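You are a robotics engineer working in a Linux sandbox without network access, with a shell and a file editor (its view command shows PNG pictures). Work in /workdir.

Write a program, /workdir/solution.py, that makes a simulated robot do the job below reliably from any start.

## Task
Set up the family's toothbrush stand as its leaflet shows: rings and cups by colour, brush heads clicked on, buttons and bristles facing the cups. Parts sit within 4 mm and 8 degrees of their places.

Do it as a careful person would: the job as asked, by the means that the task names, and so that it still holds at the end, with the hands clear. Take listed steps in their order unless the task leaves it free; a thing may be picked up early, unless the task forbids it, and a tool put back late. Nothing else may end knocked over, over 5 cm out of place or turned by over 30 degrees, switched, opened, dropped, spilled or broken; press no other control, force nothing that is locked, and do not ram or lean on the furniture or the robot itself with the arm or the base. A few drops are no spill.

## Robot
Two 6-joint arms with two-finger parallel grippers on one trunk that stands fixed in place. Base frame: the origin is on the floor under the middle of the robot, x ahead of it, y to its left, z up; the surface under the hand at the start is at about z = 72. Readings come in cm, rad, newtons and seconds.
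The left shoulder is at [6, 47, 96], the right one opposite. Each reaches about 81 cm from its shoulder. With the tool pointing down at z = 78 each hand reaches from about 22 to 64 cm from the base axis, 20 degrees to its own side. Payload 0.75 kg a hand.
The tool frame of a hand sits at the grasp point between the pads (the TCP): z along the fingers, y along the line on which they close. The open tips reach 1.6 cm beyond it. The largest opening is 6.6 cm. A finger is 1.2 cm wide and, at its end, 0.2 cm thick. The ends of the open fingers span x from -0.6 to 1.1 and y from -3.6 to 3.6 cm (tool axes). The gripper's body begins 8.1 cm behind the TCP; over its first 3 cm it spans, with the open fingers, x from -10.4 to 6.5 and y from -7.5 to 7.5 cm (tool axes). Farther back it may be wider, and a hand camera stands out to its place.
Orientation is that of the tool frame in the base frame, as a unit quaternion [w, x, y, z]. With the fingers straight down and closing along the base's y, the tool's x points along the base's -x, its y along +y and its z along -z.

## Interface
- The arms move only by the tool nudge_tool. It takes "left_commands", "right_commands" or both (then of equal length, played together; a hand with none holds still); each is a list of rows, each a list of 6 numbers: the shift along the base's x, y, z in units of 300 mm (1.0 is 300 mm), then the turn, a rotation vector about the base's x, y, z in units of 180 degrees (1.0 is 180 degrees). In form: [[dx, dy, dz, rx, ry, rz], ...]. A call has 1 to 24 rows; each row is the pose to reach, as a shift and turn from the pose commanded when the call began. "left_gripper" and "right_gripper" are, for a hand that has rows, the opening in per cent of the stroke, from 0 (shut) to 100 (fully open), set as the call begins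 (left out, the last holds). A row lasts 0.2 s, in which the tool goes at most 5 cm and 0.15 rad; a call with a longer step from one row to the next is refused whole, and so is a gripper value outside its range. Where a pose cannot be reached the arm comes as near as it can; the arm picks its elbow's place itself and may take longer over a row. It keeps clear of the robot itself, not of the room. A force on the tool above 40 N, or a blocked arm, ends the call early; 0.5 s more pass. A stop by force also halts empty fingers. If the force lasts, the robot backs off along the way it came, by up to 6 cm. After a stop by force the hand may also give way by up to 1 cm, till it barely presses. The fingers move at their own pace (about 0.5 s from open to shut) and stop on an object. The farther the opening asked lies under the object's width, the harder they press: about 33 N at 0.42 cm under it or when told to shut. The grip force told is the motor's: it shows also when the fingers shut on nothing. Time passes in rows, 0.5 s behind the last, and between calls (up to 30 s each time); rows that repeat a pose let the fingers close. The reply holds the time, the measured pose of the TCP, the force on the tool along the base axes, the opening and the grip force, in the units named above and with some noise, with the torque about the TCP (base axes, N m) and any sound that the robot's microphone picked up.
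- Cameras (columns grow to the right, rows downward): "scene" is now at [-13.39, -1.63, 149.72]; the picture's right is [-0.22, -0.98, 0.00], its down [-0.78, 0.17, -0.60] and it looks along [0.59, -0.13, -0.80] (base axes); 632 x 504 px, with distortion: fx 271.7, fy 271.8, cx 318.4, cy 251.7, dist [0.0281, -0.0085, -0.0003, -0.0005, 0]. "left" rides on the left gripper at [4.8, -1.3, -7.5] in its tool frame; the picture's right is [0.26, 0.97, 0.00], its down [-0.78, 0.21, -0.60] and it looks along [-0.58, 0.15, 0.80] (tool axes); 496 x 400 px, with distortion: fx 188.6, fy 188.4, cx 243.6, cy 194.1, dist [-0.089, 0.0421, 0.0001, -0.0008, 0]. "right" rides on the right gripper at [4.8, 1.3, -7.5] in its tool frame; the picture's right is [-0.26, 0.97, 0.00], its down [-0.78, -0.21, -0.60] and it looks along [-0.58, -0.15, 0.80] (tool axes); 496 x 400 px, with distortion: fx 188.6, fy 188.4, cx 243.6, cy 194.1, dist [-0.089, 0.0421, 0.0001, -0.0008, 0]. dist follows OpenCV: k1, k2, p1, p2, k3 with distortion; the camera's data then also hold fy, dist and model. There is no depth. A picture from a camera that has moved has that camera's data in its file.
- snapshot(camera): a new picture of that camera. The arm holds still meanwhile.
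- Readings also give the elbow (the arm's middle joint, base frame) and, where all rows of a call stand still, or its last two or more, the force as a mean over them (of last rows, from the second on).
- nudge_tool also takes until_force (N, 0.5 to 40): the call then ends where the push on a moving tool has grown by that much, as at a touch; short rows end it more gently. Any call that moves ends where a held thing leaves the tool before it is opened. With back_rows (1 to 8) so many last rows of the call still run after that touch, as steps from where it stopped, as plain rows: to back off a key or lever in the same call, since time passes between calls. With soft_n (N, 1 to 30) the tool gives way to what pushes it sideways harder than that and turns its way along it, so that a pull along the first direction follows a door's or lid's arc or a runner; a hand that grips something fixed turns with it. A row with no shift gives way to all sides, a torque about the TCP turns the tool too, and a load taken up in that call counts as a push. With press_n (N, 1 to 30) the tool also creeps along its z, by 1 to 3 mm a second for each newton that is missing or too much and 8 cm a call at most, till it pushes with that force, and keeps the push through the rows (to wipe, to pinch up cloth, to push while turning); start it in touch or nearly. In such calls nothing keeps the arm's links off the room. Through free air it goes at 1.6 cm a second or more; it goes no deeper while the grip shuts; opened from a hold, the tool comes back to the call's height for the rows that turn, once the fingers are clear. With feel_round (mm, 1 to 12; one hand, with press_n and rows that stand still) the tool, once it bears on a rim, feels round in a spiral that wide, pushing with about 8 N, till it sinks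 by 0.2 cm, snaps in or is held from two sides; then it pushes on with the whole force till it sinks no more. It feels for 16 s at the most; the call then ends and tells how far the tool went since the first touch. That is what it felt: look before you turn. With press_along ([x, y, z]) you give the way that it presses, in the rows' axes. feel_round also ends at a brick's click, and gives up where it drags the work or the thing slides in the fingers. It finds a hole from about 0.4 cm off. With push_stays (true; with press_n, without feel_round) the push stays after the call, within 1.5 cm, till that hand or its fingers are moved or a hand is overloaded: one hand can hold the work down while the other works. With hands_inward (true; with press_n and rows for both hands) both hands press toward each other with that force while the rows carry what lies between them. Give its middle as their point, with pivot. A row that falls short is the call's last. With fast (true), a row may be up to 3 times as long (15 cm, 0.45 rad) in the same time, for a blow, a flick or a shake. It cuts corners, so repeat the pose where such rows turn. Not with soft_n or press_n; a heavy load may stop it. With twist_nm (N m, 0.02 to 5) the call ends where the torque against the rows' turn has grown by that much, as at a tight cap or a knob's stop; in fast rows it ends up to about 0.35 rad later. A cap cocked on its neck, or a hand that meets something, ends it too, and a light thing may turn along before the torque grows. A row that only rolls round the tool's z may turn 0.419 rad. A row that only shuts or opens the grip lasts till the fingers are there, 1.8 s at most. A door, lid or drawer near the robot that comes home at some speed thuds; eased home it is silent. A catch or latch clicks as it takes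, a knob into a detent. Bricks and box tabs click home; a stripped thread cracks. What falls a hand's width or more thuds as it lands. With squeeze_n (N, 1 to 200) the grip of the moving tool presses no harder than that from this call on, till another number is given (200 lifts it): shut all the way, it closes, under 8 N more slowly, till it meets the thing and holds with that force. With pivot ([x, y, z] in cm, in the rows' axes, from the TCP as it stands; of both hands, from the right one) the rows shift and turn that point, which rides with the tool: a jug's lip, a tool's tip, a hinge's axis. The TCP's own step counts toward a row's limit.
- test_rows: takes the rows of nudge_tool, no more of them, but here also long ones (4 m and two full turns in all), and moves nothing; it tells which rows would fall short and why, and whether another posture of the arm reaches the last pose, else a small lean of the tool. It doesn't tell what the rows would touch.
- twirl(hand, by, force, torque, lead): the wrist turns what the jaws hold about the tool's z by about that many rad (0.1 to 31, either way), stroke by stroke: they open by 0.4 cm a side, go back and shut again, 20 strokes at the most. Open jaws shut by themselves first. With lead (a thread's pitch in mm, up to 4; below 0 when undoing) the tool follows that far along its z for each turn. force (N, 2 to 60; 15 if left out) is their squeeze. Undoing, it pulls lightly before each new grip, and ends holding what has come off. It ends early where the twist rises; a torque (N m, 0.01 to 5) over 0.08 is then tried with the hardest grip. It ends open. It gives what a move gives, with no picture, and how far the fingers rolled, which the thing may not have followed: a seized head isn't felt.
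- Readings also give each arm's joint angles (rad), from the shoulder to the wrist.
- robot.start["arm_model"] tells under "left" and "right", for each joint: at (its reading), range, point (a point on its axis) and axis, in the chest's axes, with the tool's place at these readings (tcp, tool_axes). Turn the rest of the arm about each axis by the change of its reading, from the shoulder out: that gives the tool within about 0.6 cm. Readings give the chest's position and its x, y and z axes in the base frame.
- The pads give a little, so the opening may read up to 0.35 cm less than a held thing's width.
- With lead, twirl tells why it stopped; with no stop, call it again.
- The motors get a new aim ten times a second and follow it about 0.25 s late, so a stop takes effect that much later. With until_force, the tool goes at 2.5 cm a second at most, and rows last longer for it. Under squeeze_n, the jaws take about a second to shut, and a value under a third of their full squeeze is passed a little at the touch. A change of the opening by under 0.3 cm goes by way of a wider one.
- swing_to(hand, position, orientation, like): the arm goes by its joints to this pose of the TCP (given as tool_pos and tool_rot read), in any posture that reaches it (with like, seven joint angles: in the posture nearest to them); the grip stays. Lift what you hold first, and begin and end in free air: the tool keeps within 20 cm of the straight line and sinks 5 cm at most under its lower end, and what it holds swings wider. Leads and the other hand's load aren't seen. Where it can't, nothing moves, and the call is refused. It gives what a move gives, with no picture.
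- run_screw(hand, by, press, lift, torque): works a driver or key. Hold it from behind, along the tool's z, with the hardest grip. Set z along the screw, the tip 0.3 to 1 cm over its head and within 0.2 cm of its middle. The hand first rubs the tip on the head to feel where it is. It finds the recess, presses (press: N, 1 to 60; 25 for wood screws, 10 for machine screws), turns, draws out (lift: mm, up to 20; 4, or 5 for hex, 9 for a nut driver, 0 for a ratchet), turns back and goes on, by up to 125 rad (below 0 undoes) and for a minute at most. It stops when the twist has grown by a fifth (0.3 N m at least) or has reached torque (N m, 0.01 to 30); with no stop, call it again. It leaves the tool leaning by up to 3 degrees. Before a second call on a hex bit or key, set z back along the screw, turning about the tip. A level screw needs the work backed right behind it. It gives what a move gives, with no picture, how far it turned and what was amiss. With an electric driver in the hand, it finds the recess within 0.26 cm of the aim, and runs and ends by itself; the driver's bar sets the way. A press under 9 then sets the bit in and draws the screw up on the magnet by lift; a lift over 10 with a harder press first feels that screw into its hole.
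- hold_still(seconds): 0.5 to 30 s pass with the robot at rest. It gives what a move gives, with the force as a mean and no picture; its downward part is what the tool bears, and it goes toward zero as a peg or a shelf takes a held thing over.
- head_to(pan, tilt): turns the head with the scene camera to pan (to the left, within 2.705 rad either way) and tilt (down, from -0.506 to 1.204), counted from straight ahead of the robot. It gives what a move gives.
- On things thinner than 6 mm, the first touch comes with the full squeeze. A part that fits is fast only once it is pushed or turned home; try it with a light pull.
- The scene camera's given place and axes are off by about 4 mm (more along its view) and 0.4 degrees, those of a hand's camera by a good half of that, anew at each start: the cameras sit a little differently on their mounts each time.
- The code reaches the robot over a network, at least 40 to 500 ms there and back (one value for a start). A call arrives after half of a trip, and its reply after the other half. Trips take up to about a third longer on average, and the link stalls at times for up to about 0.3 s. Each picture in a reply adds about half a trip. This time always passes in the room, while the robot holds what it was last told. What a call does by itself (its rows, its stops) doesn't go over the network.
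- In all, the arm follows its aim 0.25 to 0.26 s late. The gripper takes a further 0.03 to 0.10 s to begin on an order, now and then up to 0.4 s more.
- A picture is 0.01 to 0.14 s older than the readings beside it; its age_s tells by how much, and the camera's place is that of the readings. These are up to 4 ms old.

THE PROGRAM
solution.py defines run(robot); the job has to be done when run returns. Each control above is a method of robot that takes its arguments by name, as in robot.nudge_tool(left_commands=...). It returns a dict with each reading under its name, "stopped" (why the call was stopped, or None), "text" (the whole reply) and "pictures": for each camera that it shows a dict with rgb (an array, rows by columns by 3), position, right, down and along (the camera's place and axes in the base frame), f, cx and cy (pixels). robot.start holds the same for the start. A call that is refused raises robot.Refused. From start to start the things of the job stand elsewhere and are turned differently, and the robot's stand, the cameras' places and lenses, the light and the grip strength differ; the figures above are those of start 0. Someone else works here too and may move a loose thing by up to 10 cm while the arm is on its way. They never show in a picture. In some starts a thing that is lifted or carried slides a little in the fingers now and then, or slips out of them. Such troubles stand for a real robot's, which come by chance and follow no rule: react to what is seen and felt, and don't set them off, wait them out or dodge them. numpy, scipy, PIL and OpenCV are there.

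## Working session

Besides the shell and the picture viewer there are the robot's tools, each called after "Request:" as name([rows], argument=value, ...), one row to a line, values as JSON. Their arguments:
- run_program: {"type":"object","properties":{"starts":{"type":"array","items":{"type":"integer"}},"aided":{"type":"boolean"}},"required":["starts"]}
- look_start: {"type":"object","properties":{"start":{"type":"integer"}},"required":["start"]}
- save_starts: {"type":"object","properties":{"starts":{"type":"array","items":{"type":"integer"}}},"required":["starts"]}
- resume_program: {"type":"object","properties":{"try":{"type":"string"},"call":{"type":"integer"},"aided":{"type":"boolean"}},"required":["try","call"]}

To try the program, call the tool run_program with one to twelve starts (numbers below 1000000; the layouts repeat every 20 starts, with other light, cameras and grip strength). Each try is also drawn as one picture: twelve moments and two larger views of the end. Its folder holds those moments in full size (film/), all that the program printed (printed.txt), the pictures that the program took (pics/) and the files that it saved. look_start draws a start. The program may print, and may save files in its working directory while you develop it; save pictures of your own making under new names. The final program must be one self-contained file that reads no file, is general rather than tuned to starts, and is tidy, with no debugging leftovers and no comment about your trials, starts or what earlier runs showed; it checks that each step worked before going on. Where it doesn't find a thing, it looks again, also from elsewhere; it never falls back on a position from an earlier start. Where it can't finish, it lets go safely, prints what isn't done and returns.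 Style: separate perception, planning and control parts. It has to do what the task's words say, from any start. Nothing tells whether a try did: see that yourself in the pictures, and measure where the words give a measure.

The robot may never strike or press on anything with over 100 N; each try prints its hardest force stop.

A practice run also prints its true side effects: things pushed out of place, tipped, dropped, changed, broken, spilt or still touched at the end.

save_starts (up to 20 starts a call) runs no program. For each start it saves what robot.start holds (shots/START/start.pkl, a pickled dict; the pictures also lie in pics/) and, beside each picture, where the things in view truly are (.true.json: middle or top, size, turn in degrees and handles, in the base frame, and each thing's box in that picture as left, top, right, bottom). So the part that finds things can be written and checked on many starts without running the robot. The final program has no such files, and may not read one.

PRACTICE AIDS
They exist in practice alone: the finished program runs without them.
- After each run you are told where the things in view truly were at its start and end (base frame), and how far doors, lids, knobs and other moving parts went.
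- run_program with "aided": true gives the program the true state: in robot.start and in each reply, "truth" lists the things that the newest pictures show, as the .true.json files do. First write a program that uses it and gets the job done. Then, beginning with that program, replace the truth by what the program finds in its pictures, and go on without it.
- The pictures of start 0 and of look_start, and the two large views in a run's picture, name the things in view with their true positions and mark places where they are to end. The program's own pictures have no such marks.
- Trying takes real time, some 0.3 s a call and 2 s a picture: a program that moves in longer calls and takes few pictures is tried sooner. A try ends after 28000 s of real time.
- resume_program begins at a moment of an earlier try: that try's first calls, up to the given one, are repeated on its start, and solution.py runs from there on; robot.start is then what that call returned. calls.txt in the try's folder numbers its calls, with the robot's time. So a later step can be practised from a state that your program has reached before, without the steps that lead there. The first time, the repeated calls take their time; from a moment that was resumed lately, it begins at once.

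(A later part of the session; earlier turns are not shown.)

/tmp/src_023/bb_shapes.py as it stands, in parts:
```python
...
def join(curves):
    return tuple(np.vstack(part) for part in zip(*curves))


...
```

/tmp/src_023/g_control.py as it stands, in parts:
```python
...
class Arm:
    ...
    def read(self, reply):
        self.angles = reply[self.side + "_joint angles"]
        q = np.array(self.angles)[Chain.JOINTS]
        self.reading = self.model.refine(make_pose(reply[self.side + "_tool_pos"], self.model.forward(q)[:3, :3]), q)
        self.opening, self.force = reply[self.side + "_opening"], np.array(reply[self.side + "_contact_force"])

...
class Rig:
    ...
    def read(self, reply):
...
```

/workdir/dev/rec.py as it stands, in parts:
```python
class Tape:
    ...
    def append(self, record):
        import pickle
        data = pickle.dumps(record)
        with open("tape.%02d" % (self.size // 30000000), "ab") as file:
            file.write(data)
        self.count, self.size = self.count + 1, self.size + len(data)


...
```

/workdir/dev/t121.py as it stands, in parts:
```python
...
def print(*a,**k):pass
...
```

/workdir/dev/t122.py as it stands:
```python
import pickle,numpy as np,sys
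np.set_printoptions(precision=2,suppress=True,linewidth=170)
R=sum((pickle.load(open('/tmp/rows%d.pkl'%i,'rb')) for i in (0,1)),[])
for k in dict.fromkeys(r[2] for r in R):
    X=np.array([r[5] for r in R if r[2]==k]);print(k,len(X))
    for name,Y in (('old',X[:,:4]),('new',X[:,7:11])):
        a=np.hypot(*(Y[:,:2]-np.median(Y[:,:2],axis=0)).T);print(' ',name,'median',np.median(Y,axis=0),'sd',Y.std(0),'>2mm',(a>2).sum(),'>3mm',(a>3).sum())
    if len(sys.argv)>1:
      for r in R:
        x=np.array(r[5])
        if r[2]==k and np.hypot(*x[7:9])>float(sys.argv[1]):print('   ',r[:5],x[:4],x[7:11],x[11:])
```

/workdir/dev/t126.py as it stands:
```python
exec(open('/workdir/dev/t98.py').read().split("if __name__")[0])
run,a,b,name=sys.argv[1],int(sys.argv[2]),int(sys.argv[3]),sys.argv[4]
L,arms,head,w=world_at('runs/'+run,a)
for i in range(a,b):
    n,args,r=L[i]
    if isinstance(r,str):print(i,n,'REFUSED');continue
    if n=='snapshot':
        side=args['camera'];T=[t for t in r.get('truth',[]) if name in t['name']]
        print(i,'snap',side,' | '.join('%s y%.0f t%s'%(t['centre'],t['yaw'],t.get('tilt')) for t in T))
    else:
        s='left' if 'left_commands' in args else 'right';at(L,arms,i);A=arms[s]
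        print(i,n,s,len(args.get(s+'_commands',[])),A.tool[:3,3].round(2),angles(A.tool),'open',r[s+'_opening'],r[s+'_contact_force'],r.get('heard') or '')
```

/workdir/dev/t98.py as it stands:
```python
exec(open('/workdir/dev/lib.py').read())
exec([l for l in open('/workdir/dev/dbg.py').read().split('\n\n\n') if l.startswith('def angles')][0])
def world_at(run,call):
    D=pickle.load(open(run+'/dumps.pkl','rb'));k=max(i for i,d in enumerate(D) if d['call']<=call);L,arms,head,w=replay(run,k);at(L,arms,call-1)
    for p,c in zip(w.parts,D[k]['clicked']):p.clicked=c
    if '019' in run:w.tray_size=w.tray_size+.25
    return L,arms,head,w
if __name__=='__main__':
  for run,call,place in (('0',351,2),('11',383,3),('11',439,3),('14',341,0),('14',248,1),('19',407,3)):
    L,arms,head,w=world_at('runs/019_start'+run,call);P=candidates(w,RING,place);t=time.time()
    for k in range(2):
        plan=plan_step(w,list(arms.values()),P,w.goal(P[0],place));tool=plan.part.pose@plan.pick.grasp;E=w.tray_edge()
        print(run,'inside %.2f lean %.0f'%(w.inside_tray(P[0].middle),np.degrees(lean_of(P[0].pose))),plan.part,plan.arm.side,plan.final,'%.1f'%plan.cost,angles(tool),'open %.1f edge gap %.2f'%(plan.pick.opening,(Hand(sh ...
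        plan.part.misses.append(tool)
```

```bash
cd /workdir; export OMP_NUM_THREADS=1 OPENBLAS_NUM_THREADS=1; python3 dev/t126.py 023_start130 864 926 "tube" | cut -c1-150; sed -n '/^orange tube/,/^adjust/p' runs/023_start130/log.txt | grep -E "glide" | head -24;  python3 dev/t126.py 023_start133 383 402 "blue name" | cut -c1-150; grep -h -E "gently|farther" runs/023*/log.txt | awk '{$1=$1};1' | paste - - | cut -c1-60 | paste - - - 
```

```text
864 snap right [57.3, 0.5, 82.8] y90 t0
865 snap left [57.3, 0.5, 82.8] y90 t0
866 nudge_tool right 6 [55.88  0.34 81.14] h10 t59 open 3.2 [0.6, 0.2, -1.5] 
867 snap right [57.1, 0.1, 82.1] y89 t0
868 snap left [57.1, 0.1, 82.1] y89 t0
869 nudge_tool right 6 [56.01  0.46 81.54] h10 t59 open 3.2 [-0.8, -1.4, -1.3] 
870 snap right [57.2, 0.2, 82.6] y89 t0
871 snap left [57.2, 0.2, 82.6] y89 t0
872 nudge_tool right 2 [56.05  0.46 81.6 ] h10 t59 open 3.2 [-3.8, -5.0, 0.0] 
873 nudge_tool right 2 [56.21  0.66 81.71] h10 t59 open 3.2 [-6.2, -8.2, 2.4] 
874 nudge_tool right 2 [56.21  0.66 80.87] h10 t59 open 3.2 [-5.1, -6.9, 3.0] 
875 nudge_tool right 4 [56.47  1.   80.8 ] h10 t60 open 3.2 [-5.3, -8.0, 7.2] 
876 nudge_tool right 6 [56.45  1.04 81.43] h10 t60 open 3.2 [3.0, 5.9, -3.4] 
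877 nudge_tool right 7 [55.96  0.5  81.49] h10 t59 open 3.2 [3.5, 4.3, -2.7] 
878 snap right [57.2, 0.3, 82.5] y89 t1
879 snap left [57.2, 0.3, 82.5] y89 t1
880 nudge_tool right 2 [55.96  0.49 81.52] h10 t59 open 3.2 [-1.1, -1.9, -2.1] 
881 nudge_tool right 2 [56.05  0.58 81.7 ] h10 t59 open 3.2 [-4.8, -6.5, 1.9] 
882 nudge_tool right 2 [56.14  0.64 81.06] h10 t59 open 3.2 [-4.6, -6.6, 3.7] 
883 nudge_tool right 4 [56.42  0.86 80.82] h10 t60 open 3.2 [-4.4, -5.0, 5.2] 
884 nudge_tool right 6 [56.36  0.85 81.51] h10 t60 open 3.2 [1.8, 0.9, -2.7] 
885 nudge_tool right 6 [56.11  0.09 81.58] h9 t61 open 3.2 [-1.1, -1.0, -1.4] 
886 snap right [57.3, -0.1, 82.6] y88 t1
887 snap left [57.3, -0.1, 82.6] y88 t1
888 nudge_tool right 6 [55.99  0.47 81.76] h10 t61 open 3.2 [1.6, 4.2, -2.4] 
889 snap right [57.2, 0.3, 82.8] y89 t1
890 snap left [57.2, 0.3, 82.8] y89 t1
891 nudge_tool right 2 [56.    0.52 81.8 ] h10 t61 open 3.2 [2.1, 3.1, -1.4] 
892 nudge_tool right 2 [56.05  0.6  81.87] h10 t61 open 3.2 [-1.7, -2.0, 1.7] 
893 nudge_tool right 2 [55.88  0.58 80.84] h10 t61 open 3.2 [-4.2, -6.2, 2.1] 
894 nudge_tool right 4 [56.12  1.02 80.78] h10 t62 open 3.2 [-5.5, -7.2, 7.8] 
895 nudge_tool right 2 [56.22  1.16 80.76] h10 t62 open 3.2 [-4.3, -6.4, 7.7] 
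896 nudge_tool right 7 [56.16  1.2  81.63] h10 t62 open 3.2 [-0.7, -1.5, -2.4] 
897 nudge_tool right 7 [55.89  0.48 81.74] h11 t60 open 3.2 [-0.8, -1.4, -1.5] 
898 snap right [57.1, 0.3, 82.7] y90 t1
899 snap left [57.1, 0.3, 82.8] y90 t1
900 nudge_tool right 2 [55.95  0.55 81.86] h11 t60 open 3.2 [3.8, 3.8, -2.0] 
901 nudge_tool right 2 [55.94  0.36 81.65] h10 t61 open 3.2 [2.4, 3.3, -1.2] 
902 nudge_tool right 2 [55.7   0.39 80.91] h10 t60 open 3.2 [-4.4, -6.5, 2.7] 
903 nudge_tool right 4 [56.07  0.9  80.79] h10 t62 open 3.2 [-4.4, -6.6, 7.9] 
904 nudge_tool right 6 [56.05  0.85 81.63] h10 t61 open 3.2 [-1.3, -2.2, -1.7] 
905 nudge_tool right 6 [55.98  0.48 81.67] h11 t60 open 3.2 [0.2, -0.5, -1.6] 
906 snap right [57.2, 0.3, 82.7] y90 t1
907 snap left [57.2, 0.3, 82.7] y90 t1
908 nudge_tool right 2 [56.02  0.49 81.75] h11 t60 open 3.2 [-1.5, -3.1, 0.4] 
909 nudge_tool right 2 [56.12  0.61 81.82] h11 t61 open 3.2 [-5.3, -6.7, 3.0] 
910 nudge_tool right 2 [56.13  0.57 80.88] h11 t61 open 3.2 [-4.7, -6.9, 2.8] 
911 nudge_tool right 4 [56.44  0.85 80.8 ] h11 t62 open 3.2 [-6.4, -7.1, 6.7] 
912 nudge_tool right 6 [56.41  0.82 81.79] h11 t62 open 3.2 [0.6, 2.3, -2.8] 
913 nudge_tool right 6 [56.04  0.36 81.77] h11 t60 open 3.2 [3.0, 4.1, -2.8] 
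914 snap right [57.3, 0.1, 82.8] y89 t1
915 snap left [57.3, 0.1, 82.8] y89 t1
916 nudge_tool right 6 [56.02  0.6  81.85] h11 t61 open 3.2 [-2.6, -3.3, -0.9] 
917 snap right [57.3, 0.4, 82.9] y90 t0
918 snap left [57.3, 0.4, 82.9] y90 t0
919 nudge_tool right 2 [56.11  0.58 81.96] h11 t61 open 3.2 [5.5, 5.3, -1.8] 
920 nudge_tool right 2 [55.65  0.54 81.44] h11 t61 open 3.2 [4.1, 3.4, -1.7] 
921 nudge_tool right 2 [55.58  0.64 81.35] h11 t62 open 3.2 [-2.0, -3.2, 1.6] 
922 nudge_tool right 4 [55.87  0.84 80.76] h11 t63 open 3.2 [-3.0, -6.7, 7.7] 
923 nudge_tool right 2 [55.76  1.08 80.53] h11 t63 open 3.2 [-2.7, -5.0, 6.6] 
924 nudge_tool right 7 [55.79  1.1  81.78] h11 t63 open 3.2 [-0.4, -1.0, -2.3] 
925 nudge_tool right 7 [55.93  0.43 81.7 ] h10 t61 open 3.2 [-0.3, -0.2, -2.5] 
   glide 0.75 [ 0.2 -1.   3.4] [-3.8 -5.   0. ]
   glide 0.5 [1.7 0.2 6.9] [-6.2 -8.2  2.4]
   glide 0.25 [ 1.5 -1.3  1. ] [-5.1 -6.9  3. ]
   glide 0 [4.8 1.1 3. ] [-5.3 -8.   7.2]
   glide 0.75 [-0.1 -0.2  2. ] [-1.1 -1.9 -2.1]
   glide 0.5 [ 0.8 -0.3  6.4] [-4.8 -6.5  1.9]
   glide 0.25 [ 1.5 -0.9  2.4] [-4.6 -6.6  3.7]
   glide 0 [5.  0.2 2.6] [-4.4 -5.   5.2]
   glide 0.75 [ 1.5 -0.1  4.4] [ 2.1  3.1 -1.4]
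   glide 0.5 [ 2.1 -0.2  7.6] [-1.7 -2.   1.7]
   glide 0.25 [ 0.1 -1.9 -0.2] [-4.2 -6.2  2.1]
   glide 0 [2.9 1.4 1.7] [-5.5 -7.2  7.8]
   glide 0.75 [2.3 1.4 5.5] [ 3.8  3.8 -2. ]
   glide 0.5 [ 2.4 -1.4  5.9] [ 2.4  3.3 -1.2]
   glide 0.25 [-0.4 -2.6  0.9] [-4.4 -6.5  2.7]
   glide 0 [4.  1.5 2.3] [-4.4 -6.6  7.9]
   glide 0.75 [-0.3  0.2  3.7] [-1.5 -3.1  0.4]
   glide 0.5 [0.8 0.4 7. ] [-5.3 -6.7  3. ]
   glide 0.25 [ 0.8 -1.3  0. ] [-4.7 -6.9  2.8]
   glide 0 [4.3 0.5 1.8] [-6.4 -7.1  6.7]
   glide 0.75 [5.1 1.2 6.3] [ 5.5  5.3 -1.8]
   glide 0.5 [ 0.4 -0.1  3.6] [ 4.1  3.4 -1.7]
   glide 0.25 [-0.2 -0.2  5.2] [-2.  -3.2  1.6]
   glide 0 [3.3 0.4 1.9] [-3.  -6.7  7.7]
383 nudge_tool left 3 [30.77  2.85 90.02] h-10 t25 open 4.07 [0.0, 2.7, -1.1] 
384 snap left [32.3, 2.6, 73.3] y87 t0
385 snap scene [32.3, 2.6, 73.3] y87 t0
386 nudge_tool left 9 [30.47  2.72 79.25] h-10 t25 open 4.07 [-0.5, 1.2, -1.0] 
387 snap left [32.3, 2.6, 73.3] y87 t0
388 snap scene [32.3, 2.6, 73.3] y87 t0
389 nudge_tool left 8 [32.08  2.41 76.  ] h-10 t25 open 4.07 [-0.4, -1.3, -0.5] 
390 nudge_tool left 7 [32.56  2.35 74.79] h-10 t25 open 4.07 [-0.7, 0.3, -0.1] 
391 nudge_tool left 7 [32.57  2.33 74.81] h-10 t25 open 0.0 [-0.2, 1.1, 0.1] 
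392 nudge_tool left 3 [32.58  2.33 74.81] h-10 t25 open 4.07 [-0.9, 0.7, -0.1] 
393 nudge_tool left 9 [30.69  2.78 78.92] h-10 t25 open 4.07 [-0.3, -1.6, -0.8] 
394 nudge_tool left 11 [39.23 22.47 91.49] h-15 t17 open 4.07 [3.2, -4.4, -1.1] 
395 nudge_tool left 14 [ 29.96  41.91 100.16] h-35 t11 open 4.07 [-1.9, -1.0, -0.4] 
396 nudge_tool left 3 [ 29.93  41.95 100.11] h-35 t10 open 6.58 [-2.0, -0.2, -0.6] 
397 snap left 
398 snap right 
399 nudge_tool left 14 [ 47.28  29.7  104.51] h29 t23F open 6.58 [-5.6, 1.7, -2.1] 
400 nudge_tool left 17 [ 57.94  15.26 100.19] h90 t40F open 6.58 [-8.2, 3.4, -1.4] 
401 snap left [37.4, -5.4, 73.3] y87 t0
farther [ 0.01 0.16 -0.19]	gently 2.33	farther [-0.01 -0.08 -0.07]	gently 2.31	farther [ 0.09 -0.06 -0.12]	gently 2.33
farther [ 0. 0. -0.]	gently 2.27	farther [ 0.04 0.02 -0.06]	gently 2.26	farther [ 0.01 -0.12 -0.1 ]	gently 2.39
farther [-0.02 -0.07 -0.08]	gently 2.31	farther [ 0.04 0.02 -0.05]	gently 2.34	farther [-0.11 0.4 -0.28]	gently 2.36
farther [ 0.14 -0.21 -0.29]	gently 2.37	farther [ 0.28 -0.02 -0.32]	gently 2.25	farther [ 0. -0. -0.]	gently 2.26
farther [-0.22 0.24 -0.38]	gently 2.34	farther [-0. -0. -0.]	gently 2.36	farther [ 0. -0. -0.]	gently 2.25
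farther [-0. -0. -0.]	gently 2.31	farther [ 0. 0. -0.]	gently 2.26	farther [ 0.13 0.06 -0.12]	gently 2.36
farther [ 0. -0. -0.]	gently 2.31	farther [ 0.07 -0.02 -0.06]	gently 2.26	farther [ 0.12 0.01 -0.14]	gently 2.35
farther [ 0.13 0.06 -0.09]	gently 2.31	farther [-0.03 -0. -0.04]	gently 2.37	farther [ 0.09 -0.04 -0.07]	gently 2.26
farther [ 0. -0. -0.]	gently 2.32	farther [-0. 0. -0.]	gently 2.4	farther [ 0. 0. -0.]	gently 2.24
farther [-0.01 -0.08 -0.07]	gently 2.3	farther [-0. -0. -0.]	gently 2.3	farther [ 0.02 0.01 -0.02]	gently 2.36
farther [ 0.02 0.27 -0.24]	gently 2.23	farther [-0. 0. -0.]	gently 2.27	farther [-0. -0. -0.]	gently 2.35
farther [-0.05 -0.2 -0.24]	gently 2.27	farther [ 0. 0. -0.]	gently 2.32	farther [ 0. 0. -0.]	gently 2.3
farther [ 0.04 -0.01 -0.12]	gently 2.33	farther [-0. -0.06 -0.05]	gently 2.38	farther [ 0. -0. -0.]	gently 0.0
farther [-0.04 0. -0.07]	gently 2.27	farther [ 0. -0. -0.]	gently 2.31	farther [ 0. 0. -0.]	gently 2.33
farther [ 0.18 0.05 -0.16]	gently 2.28	farther [ 0. -0. -0.]	gently 2.36	farther [-0.01 -0.17 -0.2 ]	gently 2.37
farther [-0. 0. -0.]	gently 2.29		
```

```bash
cd /workdir; export OMP_NUM_THREADS=1 OPENBLAS_NUM_THREADS=1; cat dev/t120.py; cat dev/t123.py; mkdir -p /tmp/h22; mv /tmp/hov_* /tmp/h22/
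```

```text
# collects all hovers of a run into /tmp/hov_*.pkl
exec(open('/workdir/dev/t98.py').read().split("if __name__")[0])
import re
for run in sorted(glob.glob('runs/%s_start*'%sys.argv[1]))[int(sys.argv[2])::2]:
    T=open(run+'/log.txt').read();L,arms,head,w0=replay(run,0);D=pickle.load(open(run+'/dumps.pkl','rb'));out=[]
    cur=None
    for l in T.split('\n'):
        m=re.match(r'(?:(\w+) )?(handle|ring|head|tube|cup) (\d) (left|right) (final|staged)',l)
        if m:cur=m.groups();first=int(l.split()[-1]);n=0
        if l.startswith('   hover'):
            call=int(l.split()[-1]);idx=[i for i in range(call-2,call) if L[i][0]=='snapshot']
            if L[idx[0]][1]['camera']!=cur[3]:idx=idx[1:]
            d=[d for d in D if d['call']<=first][-1]
            V=[view_at(L,arms,head,i) for i in idx]
            for v in V[1:]:v.doubt=.25
            for v,i in zip(V,idx):v.screens=[sc for o in arms.values() if o.side!=L[i][1]['camera'] for sc in o.screens(True)]
            truth_=sum((L[i][2]['truth'] for i in idx),[])
            for v in V:v.jpg=cv2.imencode('.png',v.rgb)[1];v.rgb=None
            out.append(dict(run=run[-3:],call=call,n=n,what=cur,views=V,dump=d,truth=truth_,line=l));n+=1
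    pickle.dump(out,open('/tmp/hov_%s.pkl'%run[-3:],'wb'));print(run,len(out),flush=True)
exec(open('/workdir/dev/lib.py').read())
real_print=print
def print(*a,**k):pass
old_goal=locate_goal
if 'sighted' in globals():
    exec(open('/tmp/src_022/e_find.py').read().split('def locate_goal')[1].split('def locate_seated')[0].join(['def old_goal','']))
else: exec(open('/workdir/dev/new_goal.py').read())
kinds=list(SHAPES);rows=[];ims=[];want=sys.argv[1:]
for f in sorted(glob.glob('/tmp/hov_*.pkl')):
  for h in pickle.load(open(f,'rb')):
    col,kind,place,side,_=h['what'];place=int(place)
    if kind not in kinds or len(h['views'])<2:continue
    if '%s/%d'%(h['run'],h['call']) not in want:continue
    V=h['views'];d=h['dump']
    for v in V:v.rgb=cv2.imdecode(v.jpg,1)
    w=World();w.stand,w.tray,w.tray_size,w.clutter=d['stand'],d['tray'],d['tray_size'],d['clutter']
    for p,(pose,pl,seated) in zip(w.parts,d['parts']):p.pose,p.place,p.seated=pose,pl,seated
    sh=SHAPES[kind];part=Part(sh,col or 'pale',place=place);g=w.goal(part)
    n=int(h['run']);t0=[t['centre'] for t in truth(n) if 'handle' in t['name']][0]
    tg=np.array([t0[0]-.4-(6.2 if sh is CUP else 0),t0[1]-21+(0 if sh is TUBE else [12.3,5.15,-5.2,-12.3][place]),{HANDLE:73.5,TUBE:73.5,CUP:73.5,RING:85.3,HEAD:87.1}[sh]])
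    T=[t for t in h['truth'] if shape_of(t['name']) is sh]
    t=min(T,key=lambda t:np.linalg.norm(t['centre']-tg-sh.middle-UP*2.5))
    if np.linalg.norm(t['centre']-tg-sh.middle-UP*2)>3:continue
    if sh in(RING,HEAD):
        H=min((t for t in h['truth'] if 'handle' in t['name']),key=lambda t:np.linalg.norm((t['centre']-tg)[:2]));
        if H['tilt']>0:continue
        tg[:2]=H['centre'][:2]
    rel=np.array(t['centre'])-tg
    if sh is HEAD:rel[0]+=.22
    tool=V[0].tool;part.pose=upright(g[:3,3]+rel-sh.middle,rad(t['yaw']-90));w.parts.append(part)
    loc=apply(inverse(tool),part.pose[:3,3]+UP*np.clip(tool[2,3]-part.pose[2,3]-.3,0,sh.height));part.pose=shifted(part.pose,-tool[:3,1]*loc[1]);start=part.pose
    out=[]
    for fn in (old_goal,locate_goal):
        part.pose=start;t1=time.time();goal,A,_=fn(w,part,V);dt=time.time()-t1
        fit,_=locate_held(w,part,tool,inverse(tool)@start,A)
        e=(apply(fit.pose,sh.middle)-goal[:3,3]-rel)*10;out+=[*e,fit.support,*((goal-g)[:3,3]*10)]
    for v in A:
        c=v.project(goal[:3,3]+UP*GRIPS[sh].depth);B=w.bearer(part);ims.append(overlay(v,[(B.shape if B else STAND,shifted(B.pose if B else w.stand,(goal-g)[:3,3])),(sh,fit.pose)],c,v.focal*(3 if B else 4.5)/np.linalg.norm(v.position-g[:3,3]),400))
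    real_print(h['run'],h['call'],np.round(out,1))
    rows.append((h['run'],h['call'],kind,place,h['n'],out))
ims+=[ims[0]*0]*(-len(ims)%4);cv2.imwrite('/tmp/a.png',np.vstack([np.hstack(ims[i:i+4]) for i in range(0,len(ims),4)]))
```

```bash
cd /workdir; export OMP_NUM_THREADS=1 OPENBLAS_NUM_THREADS=1; (python3 dev/t120.py 023 0 & python3 dev/t120.py 023 1; wait) | paste -s; (python3 dev/t121.py handle,ring,head,tube,cup 0 & python3 dev/t121.py handle,ring,head,tube,cup 1; wait); python3 dev/t122.py 2.2; sed -i "s/if 'sighted' in globals():/if 1:/" dev/t123.py; python3 dev/t123.py 130/872 130/940; for s in 125 129 133 121 122 126 127 130 132 136; do python3 - <<EOF
import re
T=open('/workdir/runs/023_start$s/log.txt').read();out=[]
for m in re.finditer(r'^(?:\w+ )?(handle|ring|head|tube|cup) (\d) \w+ final.*\n((?:(?:  |Setback|STOP).*\n)*)',T,re.M):
    out.append('%s%s:%d'%(m[1][:2],m[2],m[3].count('glide 0 ')))
print($s,' '.join(o for o in out if o[:2]!='ri'))
EOF
done
```

```text
runs/023_start121 30	runs/023_start122 36	runs/023_start126 19	runs/023_start125 37	runs/023_start129 32	runs/023_start127 35	runs/023_start132 38	runs/023_start136 20	runs/023_start130 50	runs/023_start133 38
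handle 72
  old median [-1.35  0.41 -0.75  0.47] sd [0.89 1.16 1.26 0.05] >2mm 13 >3mm 0
  new median [-0.49 -0.03 -0.55  0.47] sd [0.87 0.81 0.95 0.05] >2mm 4 >3mm 0
    ('121', 66, 'handle', 1, 1) [-1.   -2.2  -1.08  0.47] [-0.23 -2.31 -0.64  0.46] [-0.3   2.28 -0.11]
    ('125', 65, 'handle', 1, 0) [-1.85  2.21 -1.33  0.48] [-1.48  2.28 -0.2   0.48] [ 0.82 -1.98 -0.94]
    ('127', 71, 'handle', 1, 2) [-1.92  1.65 -0.62  0.49] [-2.28 -1.43 -0.11  0.49] [-0.11  2.38 -0.86]
    ('127', 214, 'handle', 0, 2) [-3.38 -0.25  0.09  0.34] [-2.21  0.42 -0.65  0.36] [-0.28 -0.63 -0.55]
ring 69
  old median [ 0.08 -0.06 -0.05  0.59] sd [0.89 0.65 0.93 0.06] >2mm 5 >3mm 0
  new median [0.07 0.05 0.54 0.59] sd [0.57 0.51 0.55 0.06] >2mm 0 >3mm 0
head 88
  old median [ 0.29  0.22 -0.43  0.65] sd [1.98 0.94 1.35 0.08] >2mm 25 >3mm 13
  new median [-0.04  0.15 -0.45  0.67] sd [1.23 0.7  0.66 0.07] >2mm 11 >3mm 5
    ('125', 514, 'head', 1, 3) [ 2.99 -0.45 -1.45  0.59] [ 2.99 -0.45 -1.45  0.59] [-3.1   1.33 -0.42]
    ('130', 601, 'head', 1, 1) [ 3.03  0.59 -3.32  0.5 ] [ 2.65  0.71 -2.44  0.48] [-0.28  2.14  0.62]
    ('130', 607, 'head', 1, 3) [ 6.25  0.32 -2.29  0.55] [ 4.11  0.51 -2.32  0.52] [-0.26  2.43  0.66]
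    ('130', 739, 'head', 0, 0) [ 1.18  0.22 -0.12  0.62] [-2.    0.91  0.55  0.68] [-0.47  1.63 -0.79]
    ('130', 742, 'head', 0, 1) [ 2.11 -0.65  0.51  0.64] [ 2.55 -0.76  0.26  0.67] [ 0.04  1.68 -0.05]
    ('133', 673, 'head', 0, 1) [-2.93 -1.08 -2.3   0.53] [-2.93 -1.08 -2.3   0.53] [-0.91  0.45  0.11]
    ('122', 493, 'head', 2, 3) [ 1.74  3.51 -0.54  0.65] [ 1.79  3.62 -0.83  0.63] [-3.28  0.07 -0.19]
    ('122', 508, 'head', 2, 6) [1.06 2.21 0.13 0.62] [1.06 2.21 0.13 0.62] [-3.23  0.02 -0.66]
    ('126', 694, 'head', 3, 0) [ 3.18 -0.58 -1.24  0.47] [-2.89 -0.94 -0.39  0.59] [-1.45  0.11  0.27]
    ('126', 712, 'head', 3, 2) [-2.91 -0.24 -0.27  0.56] [-2.91 -0.24 -0.27  0.56] [-0.55  0.26 -0.47]
tube 32
  old median [-1.62  1.83 -0.53  0.59] sd [0.94 1.5  1.02 0.03] >2mm 10 >3mm 5
  new median [-1.62  1.83 -0.53  0.59] sd [0.94 1.5  1.02 0.03] >2mm 10 >3mm 5
    ('125', 831, 'tube', 0, 0) [-1.34 -2.48  0.3   0.62] [-1.34 -2.48  0.3   0.62] [-0.63  2.58 -0.47]
    ('127', 849, 'tube', 0, 0) [-1.27  1.9  -0.53  0.57] [-1.27  1.9  -0.53  0.57] [-0.61 -0.48  0.67]
    ('130', 866, 'tube', 0, 0) [-1.95  2.54 -0.25  0.58] [-1.95  2.54 -0.25  0.58] [-0.75 -2.22  1.66]
    ('130', 869, 'tube', 0, 1) [-1.86  2.29 -0.29  0.59] [-1.86  2.29 -0.29  0.59] [-0.88 -2.12  1.33]
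    ('130', 872, 'tube', 0, 2) [-2.    2.63  0.19  0.54] [-2.    2.63  0.19  0.54] [-0.29 -2.    0.96]
    ('130', 880, 'tube', 0, 3) [-2.1   2.28  0.01  0.52] [-2.1   2.28  0.01  0.52] [-0.85 -2.25  2.08]
    ('130', 888, 'tube', 0, 4) [-1.47  1.99 -0.34  0.55] [-1.47  1.99 -0.34  0.55] [-0.74 -2.28  2.13]
    ('130', 891, 'tube', 0, 5) [-1.93  2.08 -1.1   0.58] [-1.93  2.08 -1.1   0.58] [-0.7  -2.09  2.07]
    ('130', 900, 'tube', 0, 6) [-1.66  2.23 -0.48  0.58] [-1.66  2.23 -0.48  0.58] [-0.72 -2.26  2.13]
    ('130', 908, 'tube', 0, 7) [-1.83  1.79 -0.58  0.59] [-1.83  1.79 -0.58  0.59] [-0.76 -1.82  2.11]
    ('130', 919, 'tube', 0, 9) [-2.28  2.09 -0.85  0.58] [-2.28  2.09 -0.85  0.58] [-0.5  -1.99  1.85]
    ('130', 937, 'tube', 0, 10) [-2.38  2.16 -0.5   0.57] [-2.38  2.16 -0.5   0.57] [-0.66 -1.92  1.12]
    ('130', 940, 'tube', 0, 11) [-2.04  1.95 -0.65  0.6 ] [-2.04  1.95 -0.65  0.6 ] [-0.64 -2.07  1.54]
    ('130', 948, 'tube', 0, 12) [-2.72  2.   -0.1   0.59] [-2.72  2.   -0.1   0.59] [ 0.35 -1.26  0.78]
    ('130', 957, 'tube', 0, 13) [-2.04  2.55 -0.    0.6 ] [-2.04  2.55 -0.    0.6 ] [-0.78 -2.24  1.33]
    ('130', 965, 'tube', 0, 14) [-1.7   1.91 -0.37  0.57] [-1.7   1.91 -0.37  0.57] [-0.44 -1.83  1.64]
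    ('130', 973, 'tube', 0, 15) [-1.46  1.81  0.04  0.59] [-1.46  1.81  0.04  0.59] [-0.75 -2.07  1.35]
    ('130', 981, 'tube', 0, 16) [-1.38  2.09 -0.99  0.56] [-1.38  2.09 -0.99  0.56] [-0.77 -1.57  1.48]
    ('122', 726, 'tube', 0, 0) [ 1.9  -1.44 -1.69  0.61] [ 1.9  -1.44 -1.69  0.61] [-2.65  0.88  2.62]
    ('132', 760, 'tube', 0, 0) [-1.59  1.85 -0.58  0.62] [-1.59  1.85 -0.58  0.62] [-0.22 -1.4   1.49]
cup 58
  old median [ 0.79 -0.13 -1.63  0.54] sd [1.13 1.11 1.25 0.05] >2mm 14 >3mm 1
  new median [ 0.79 -0.13 -1.63  0.54] sd [1.13 1.11 1.25 0.05] >2mm 14 >3mm 1
    ('125', 959, 'cup', 2, 0) [ 2.52 -1.89 -4.73  0.42] [ 2.52 -1.89 -4.73  0.42] [-2.08  1.81  1.43]
    ('125', 962, 'cup', 2, 1) [ 3.11 -1.87 -4.64  0.41] [ 3.11 -1.87 -4.64  0.41] [-2.24  1.68  1.37]
    ('125', 1091, 'cup', 3, 0) [ 1.72 -2.05 -2.41  0.62] [ 1.72 -2.05 -2.41  0.62] [-1.51  3.61  0.48]
    ('125', 1094, 'cup', 3, 1) [ 1.91 -2.15 -2.89  0.58] [ 1.91 -2.15 -2.89  0.58] [-1.41  3.37  0.29]
    ('130', 1083, 'cup', 1, 0) [ 1.92  2.04 -3.96  0.47] [ 1.92  2.04 -3.96  0.47] [-1.22  0.03  3.16]
    ('130', 1181, 'cup', 0, 1) [ 1.18  2.15 -1.88  0.55] [ 1.18  2.15 -1.88  0.55] [-0.42 -0.9   1.23]
    ('133', 1097, 'cup', 0, 5) [-1.37 -1.75  0.35  0.51] [-1.37 -1.75  0.35  0.51] [ 0.57  2.25 -0.9 ]
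    ('122', 823, 'cup', 1, 0) [ 2.64  1.38 -1.79  0.5 ] [ 2.64  1.38 -1.79  0.5 ] [-1.53 -0.26 -0.34]
    ('122', 917, 'cup', 0, 0) [ 3.32  0.16 -2.38  0.54] [ 3.32  0.16 -2.38  0.54] [-2.38 -1.16 -0.58]
    ('122', 920, 'cup', 0, 1) [ 3.52  1.69 -2.27  0.6 ] [ 3.52  1.69 -2.27  0.6 ] [-2.15 -1.21 -0.29]
    ('136', 691, 'cup', 1, 0) [ 2.54  0.94 -3.67  0.52] [ 2.54  0.94 -3.67  0.52] [-0.9   0.24  1.97]
130 872 [-2.   2.6  0.2  0.5 -0.3 -2.   1.  -2.   2.6  0.2  0.5 -0.3 -2.   1. ]
130 940 [-2.   2.  -0.7  0.6 -0.6 -2.1  1.5 -2.   2.  -0.7  0.6 -0.6 -2.1  1.5]
125 ha1:1 ha2:1 ha0:2 ha3:1 he1:1 he2:0 he2:1 he0:1 he3:1 tu0:1 cu1:1 cu2:1 cu0:1 cu3:1
129 ha1:1 ha2:1 ha0:1 ha3:1 he1:1 he2:1 he0:1 he3:1 tu0:2 cu1:1 cu2:1 cu0:1 cu3:1
133 ha1:1 ha2:1 ha0:1 ha3:1 he1:1 he2:1 he0:1 he3:2 tu0:2 cu1:1 cu2:1 cu0:0 cu0:3 cu3:1
121 ha1:2 ha2:1 ha0:1 ha3:1 he1:1 he2:1 he0:1 he3:2 tu0:1 cu1:1 cu2:2 cu0:1 cu3:1
122 ha1:1 ha2:1 ha0:1 ha3:1 he1:1 he2:3 he0:1 he3:2 tu0:1 cu1:1 cu2:1 cu0:1 cu3:1
126 ha1:1 ha2:1 ha0:1 ha3:1 he1:1 he2:1 he0:1 he3:3
127 ha1:1 ha2:1 ha0:1 ha3:1 he1:1 he2:1 he0:1 he3:1 tu0:1 cu1:1 cu2:1 cu0:1 cu3:1
130 ha1:1 ha2:1 ha0:0 ha0:1 ha3:2 he1:1 he2:1 he0:1 he3:3 tu0:12 cu1:1 cu2:1 cu0:1 cu3:1
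132 ha1:1 ha2:1 ha0:1 ha3:1 he1:1 he2:1 he0:1 he3:1 tu0:1 cu1:1 cu2:1 cu0:1 cu3:1
136 ha1:1 ha2:1 ha0:1 ha3:1 he1:1 he2:1 he0:1 he3:1 tu0:1 cu1:1 cu2:0 cu2:1 cu0:1 cu3:1
```

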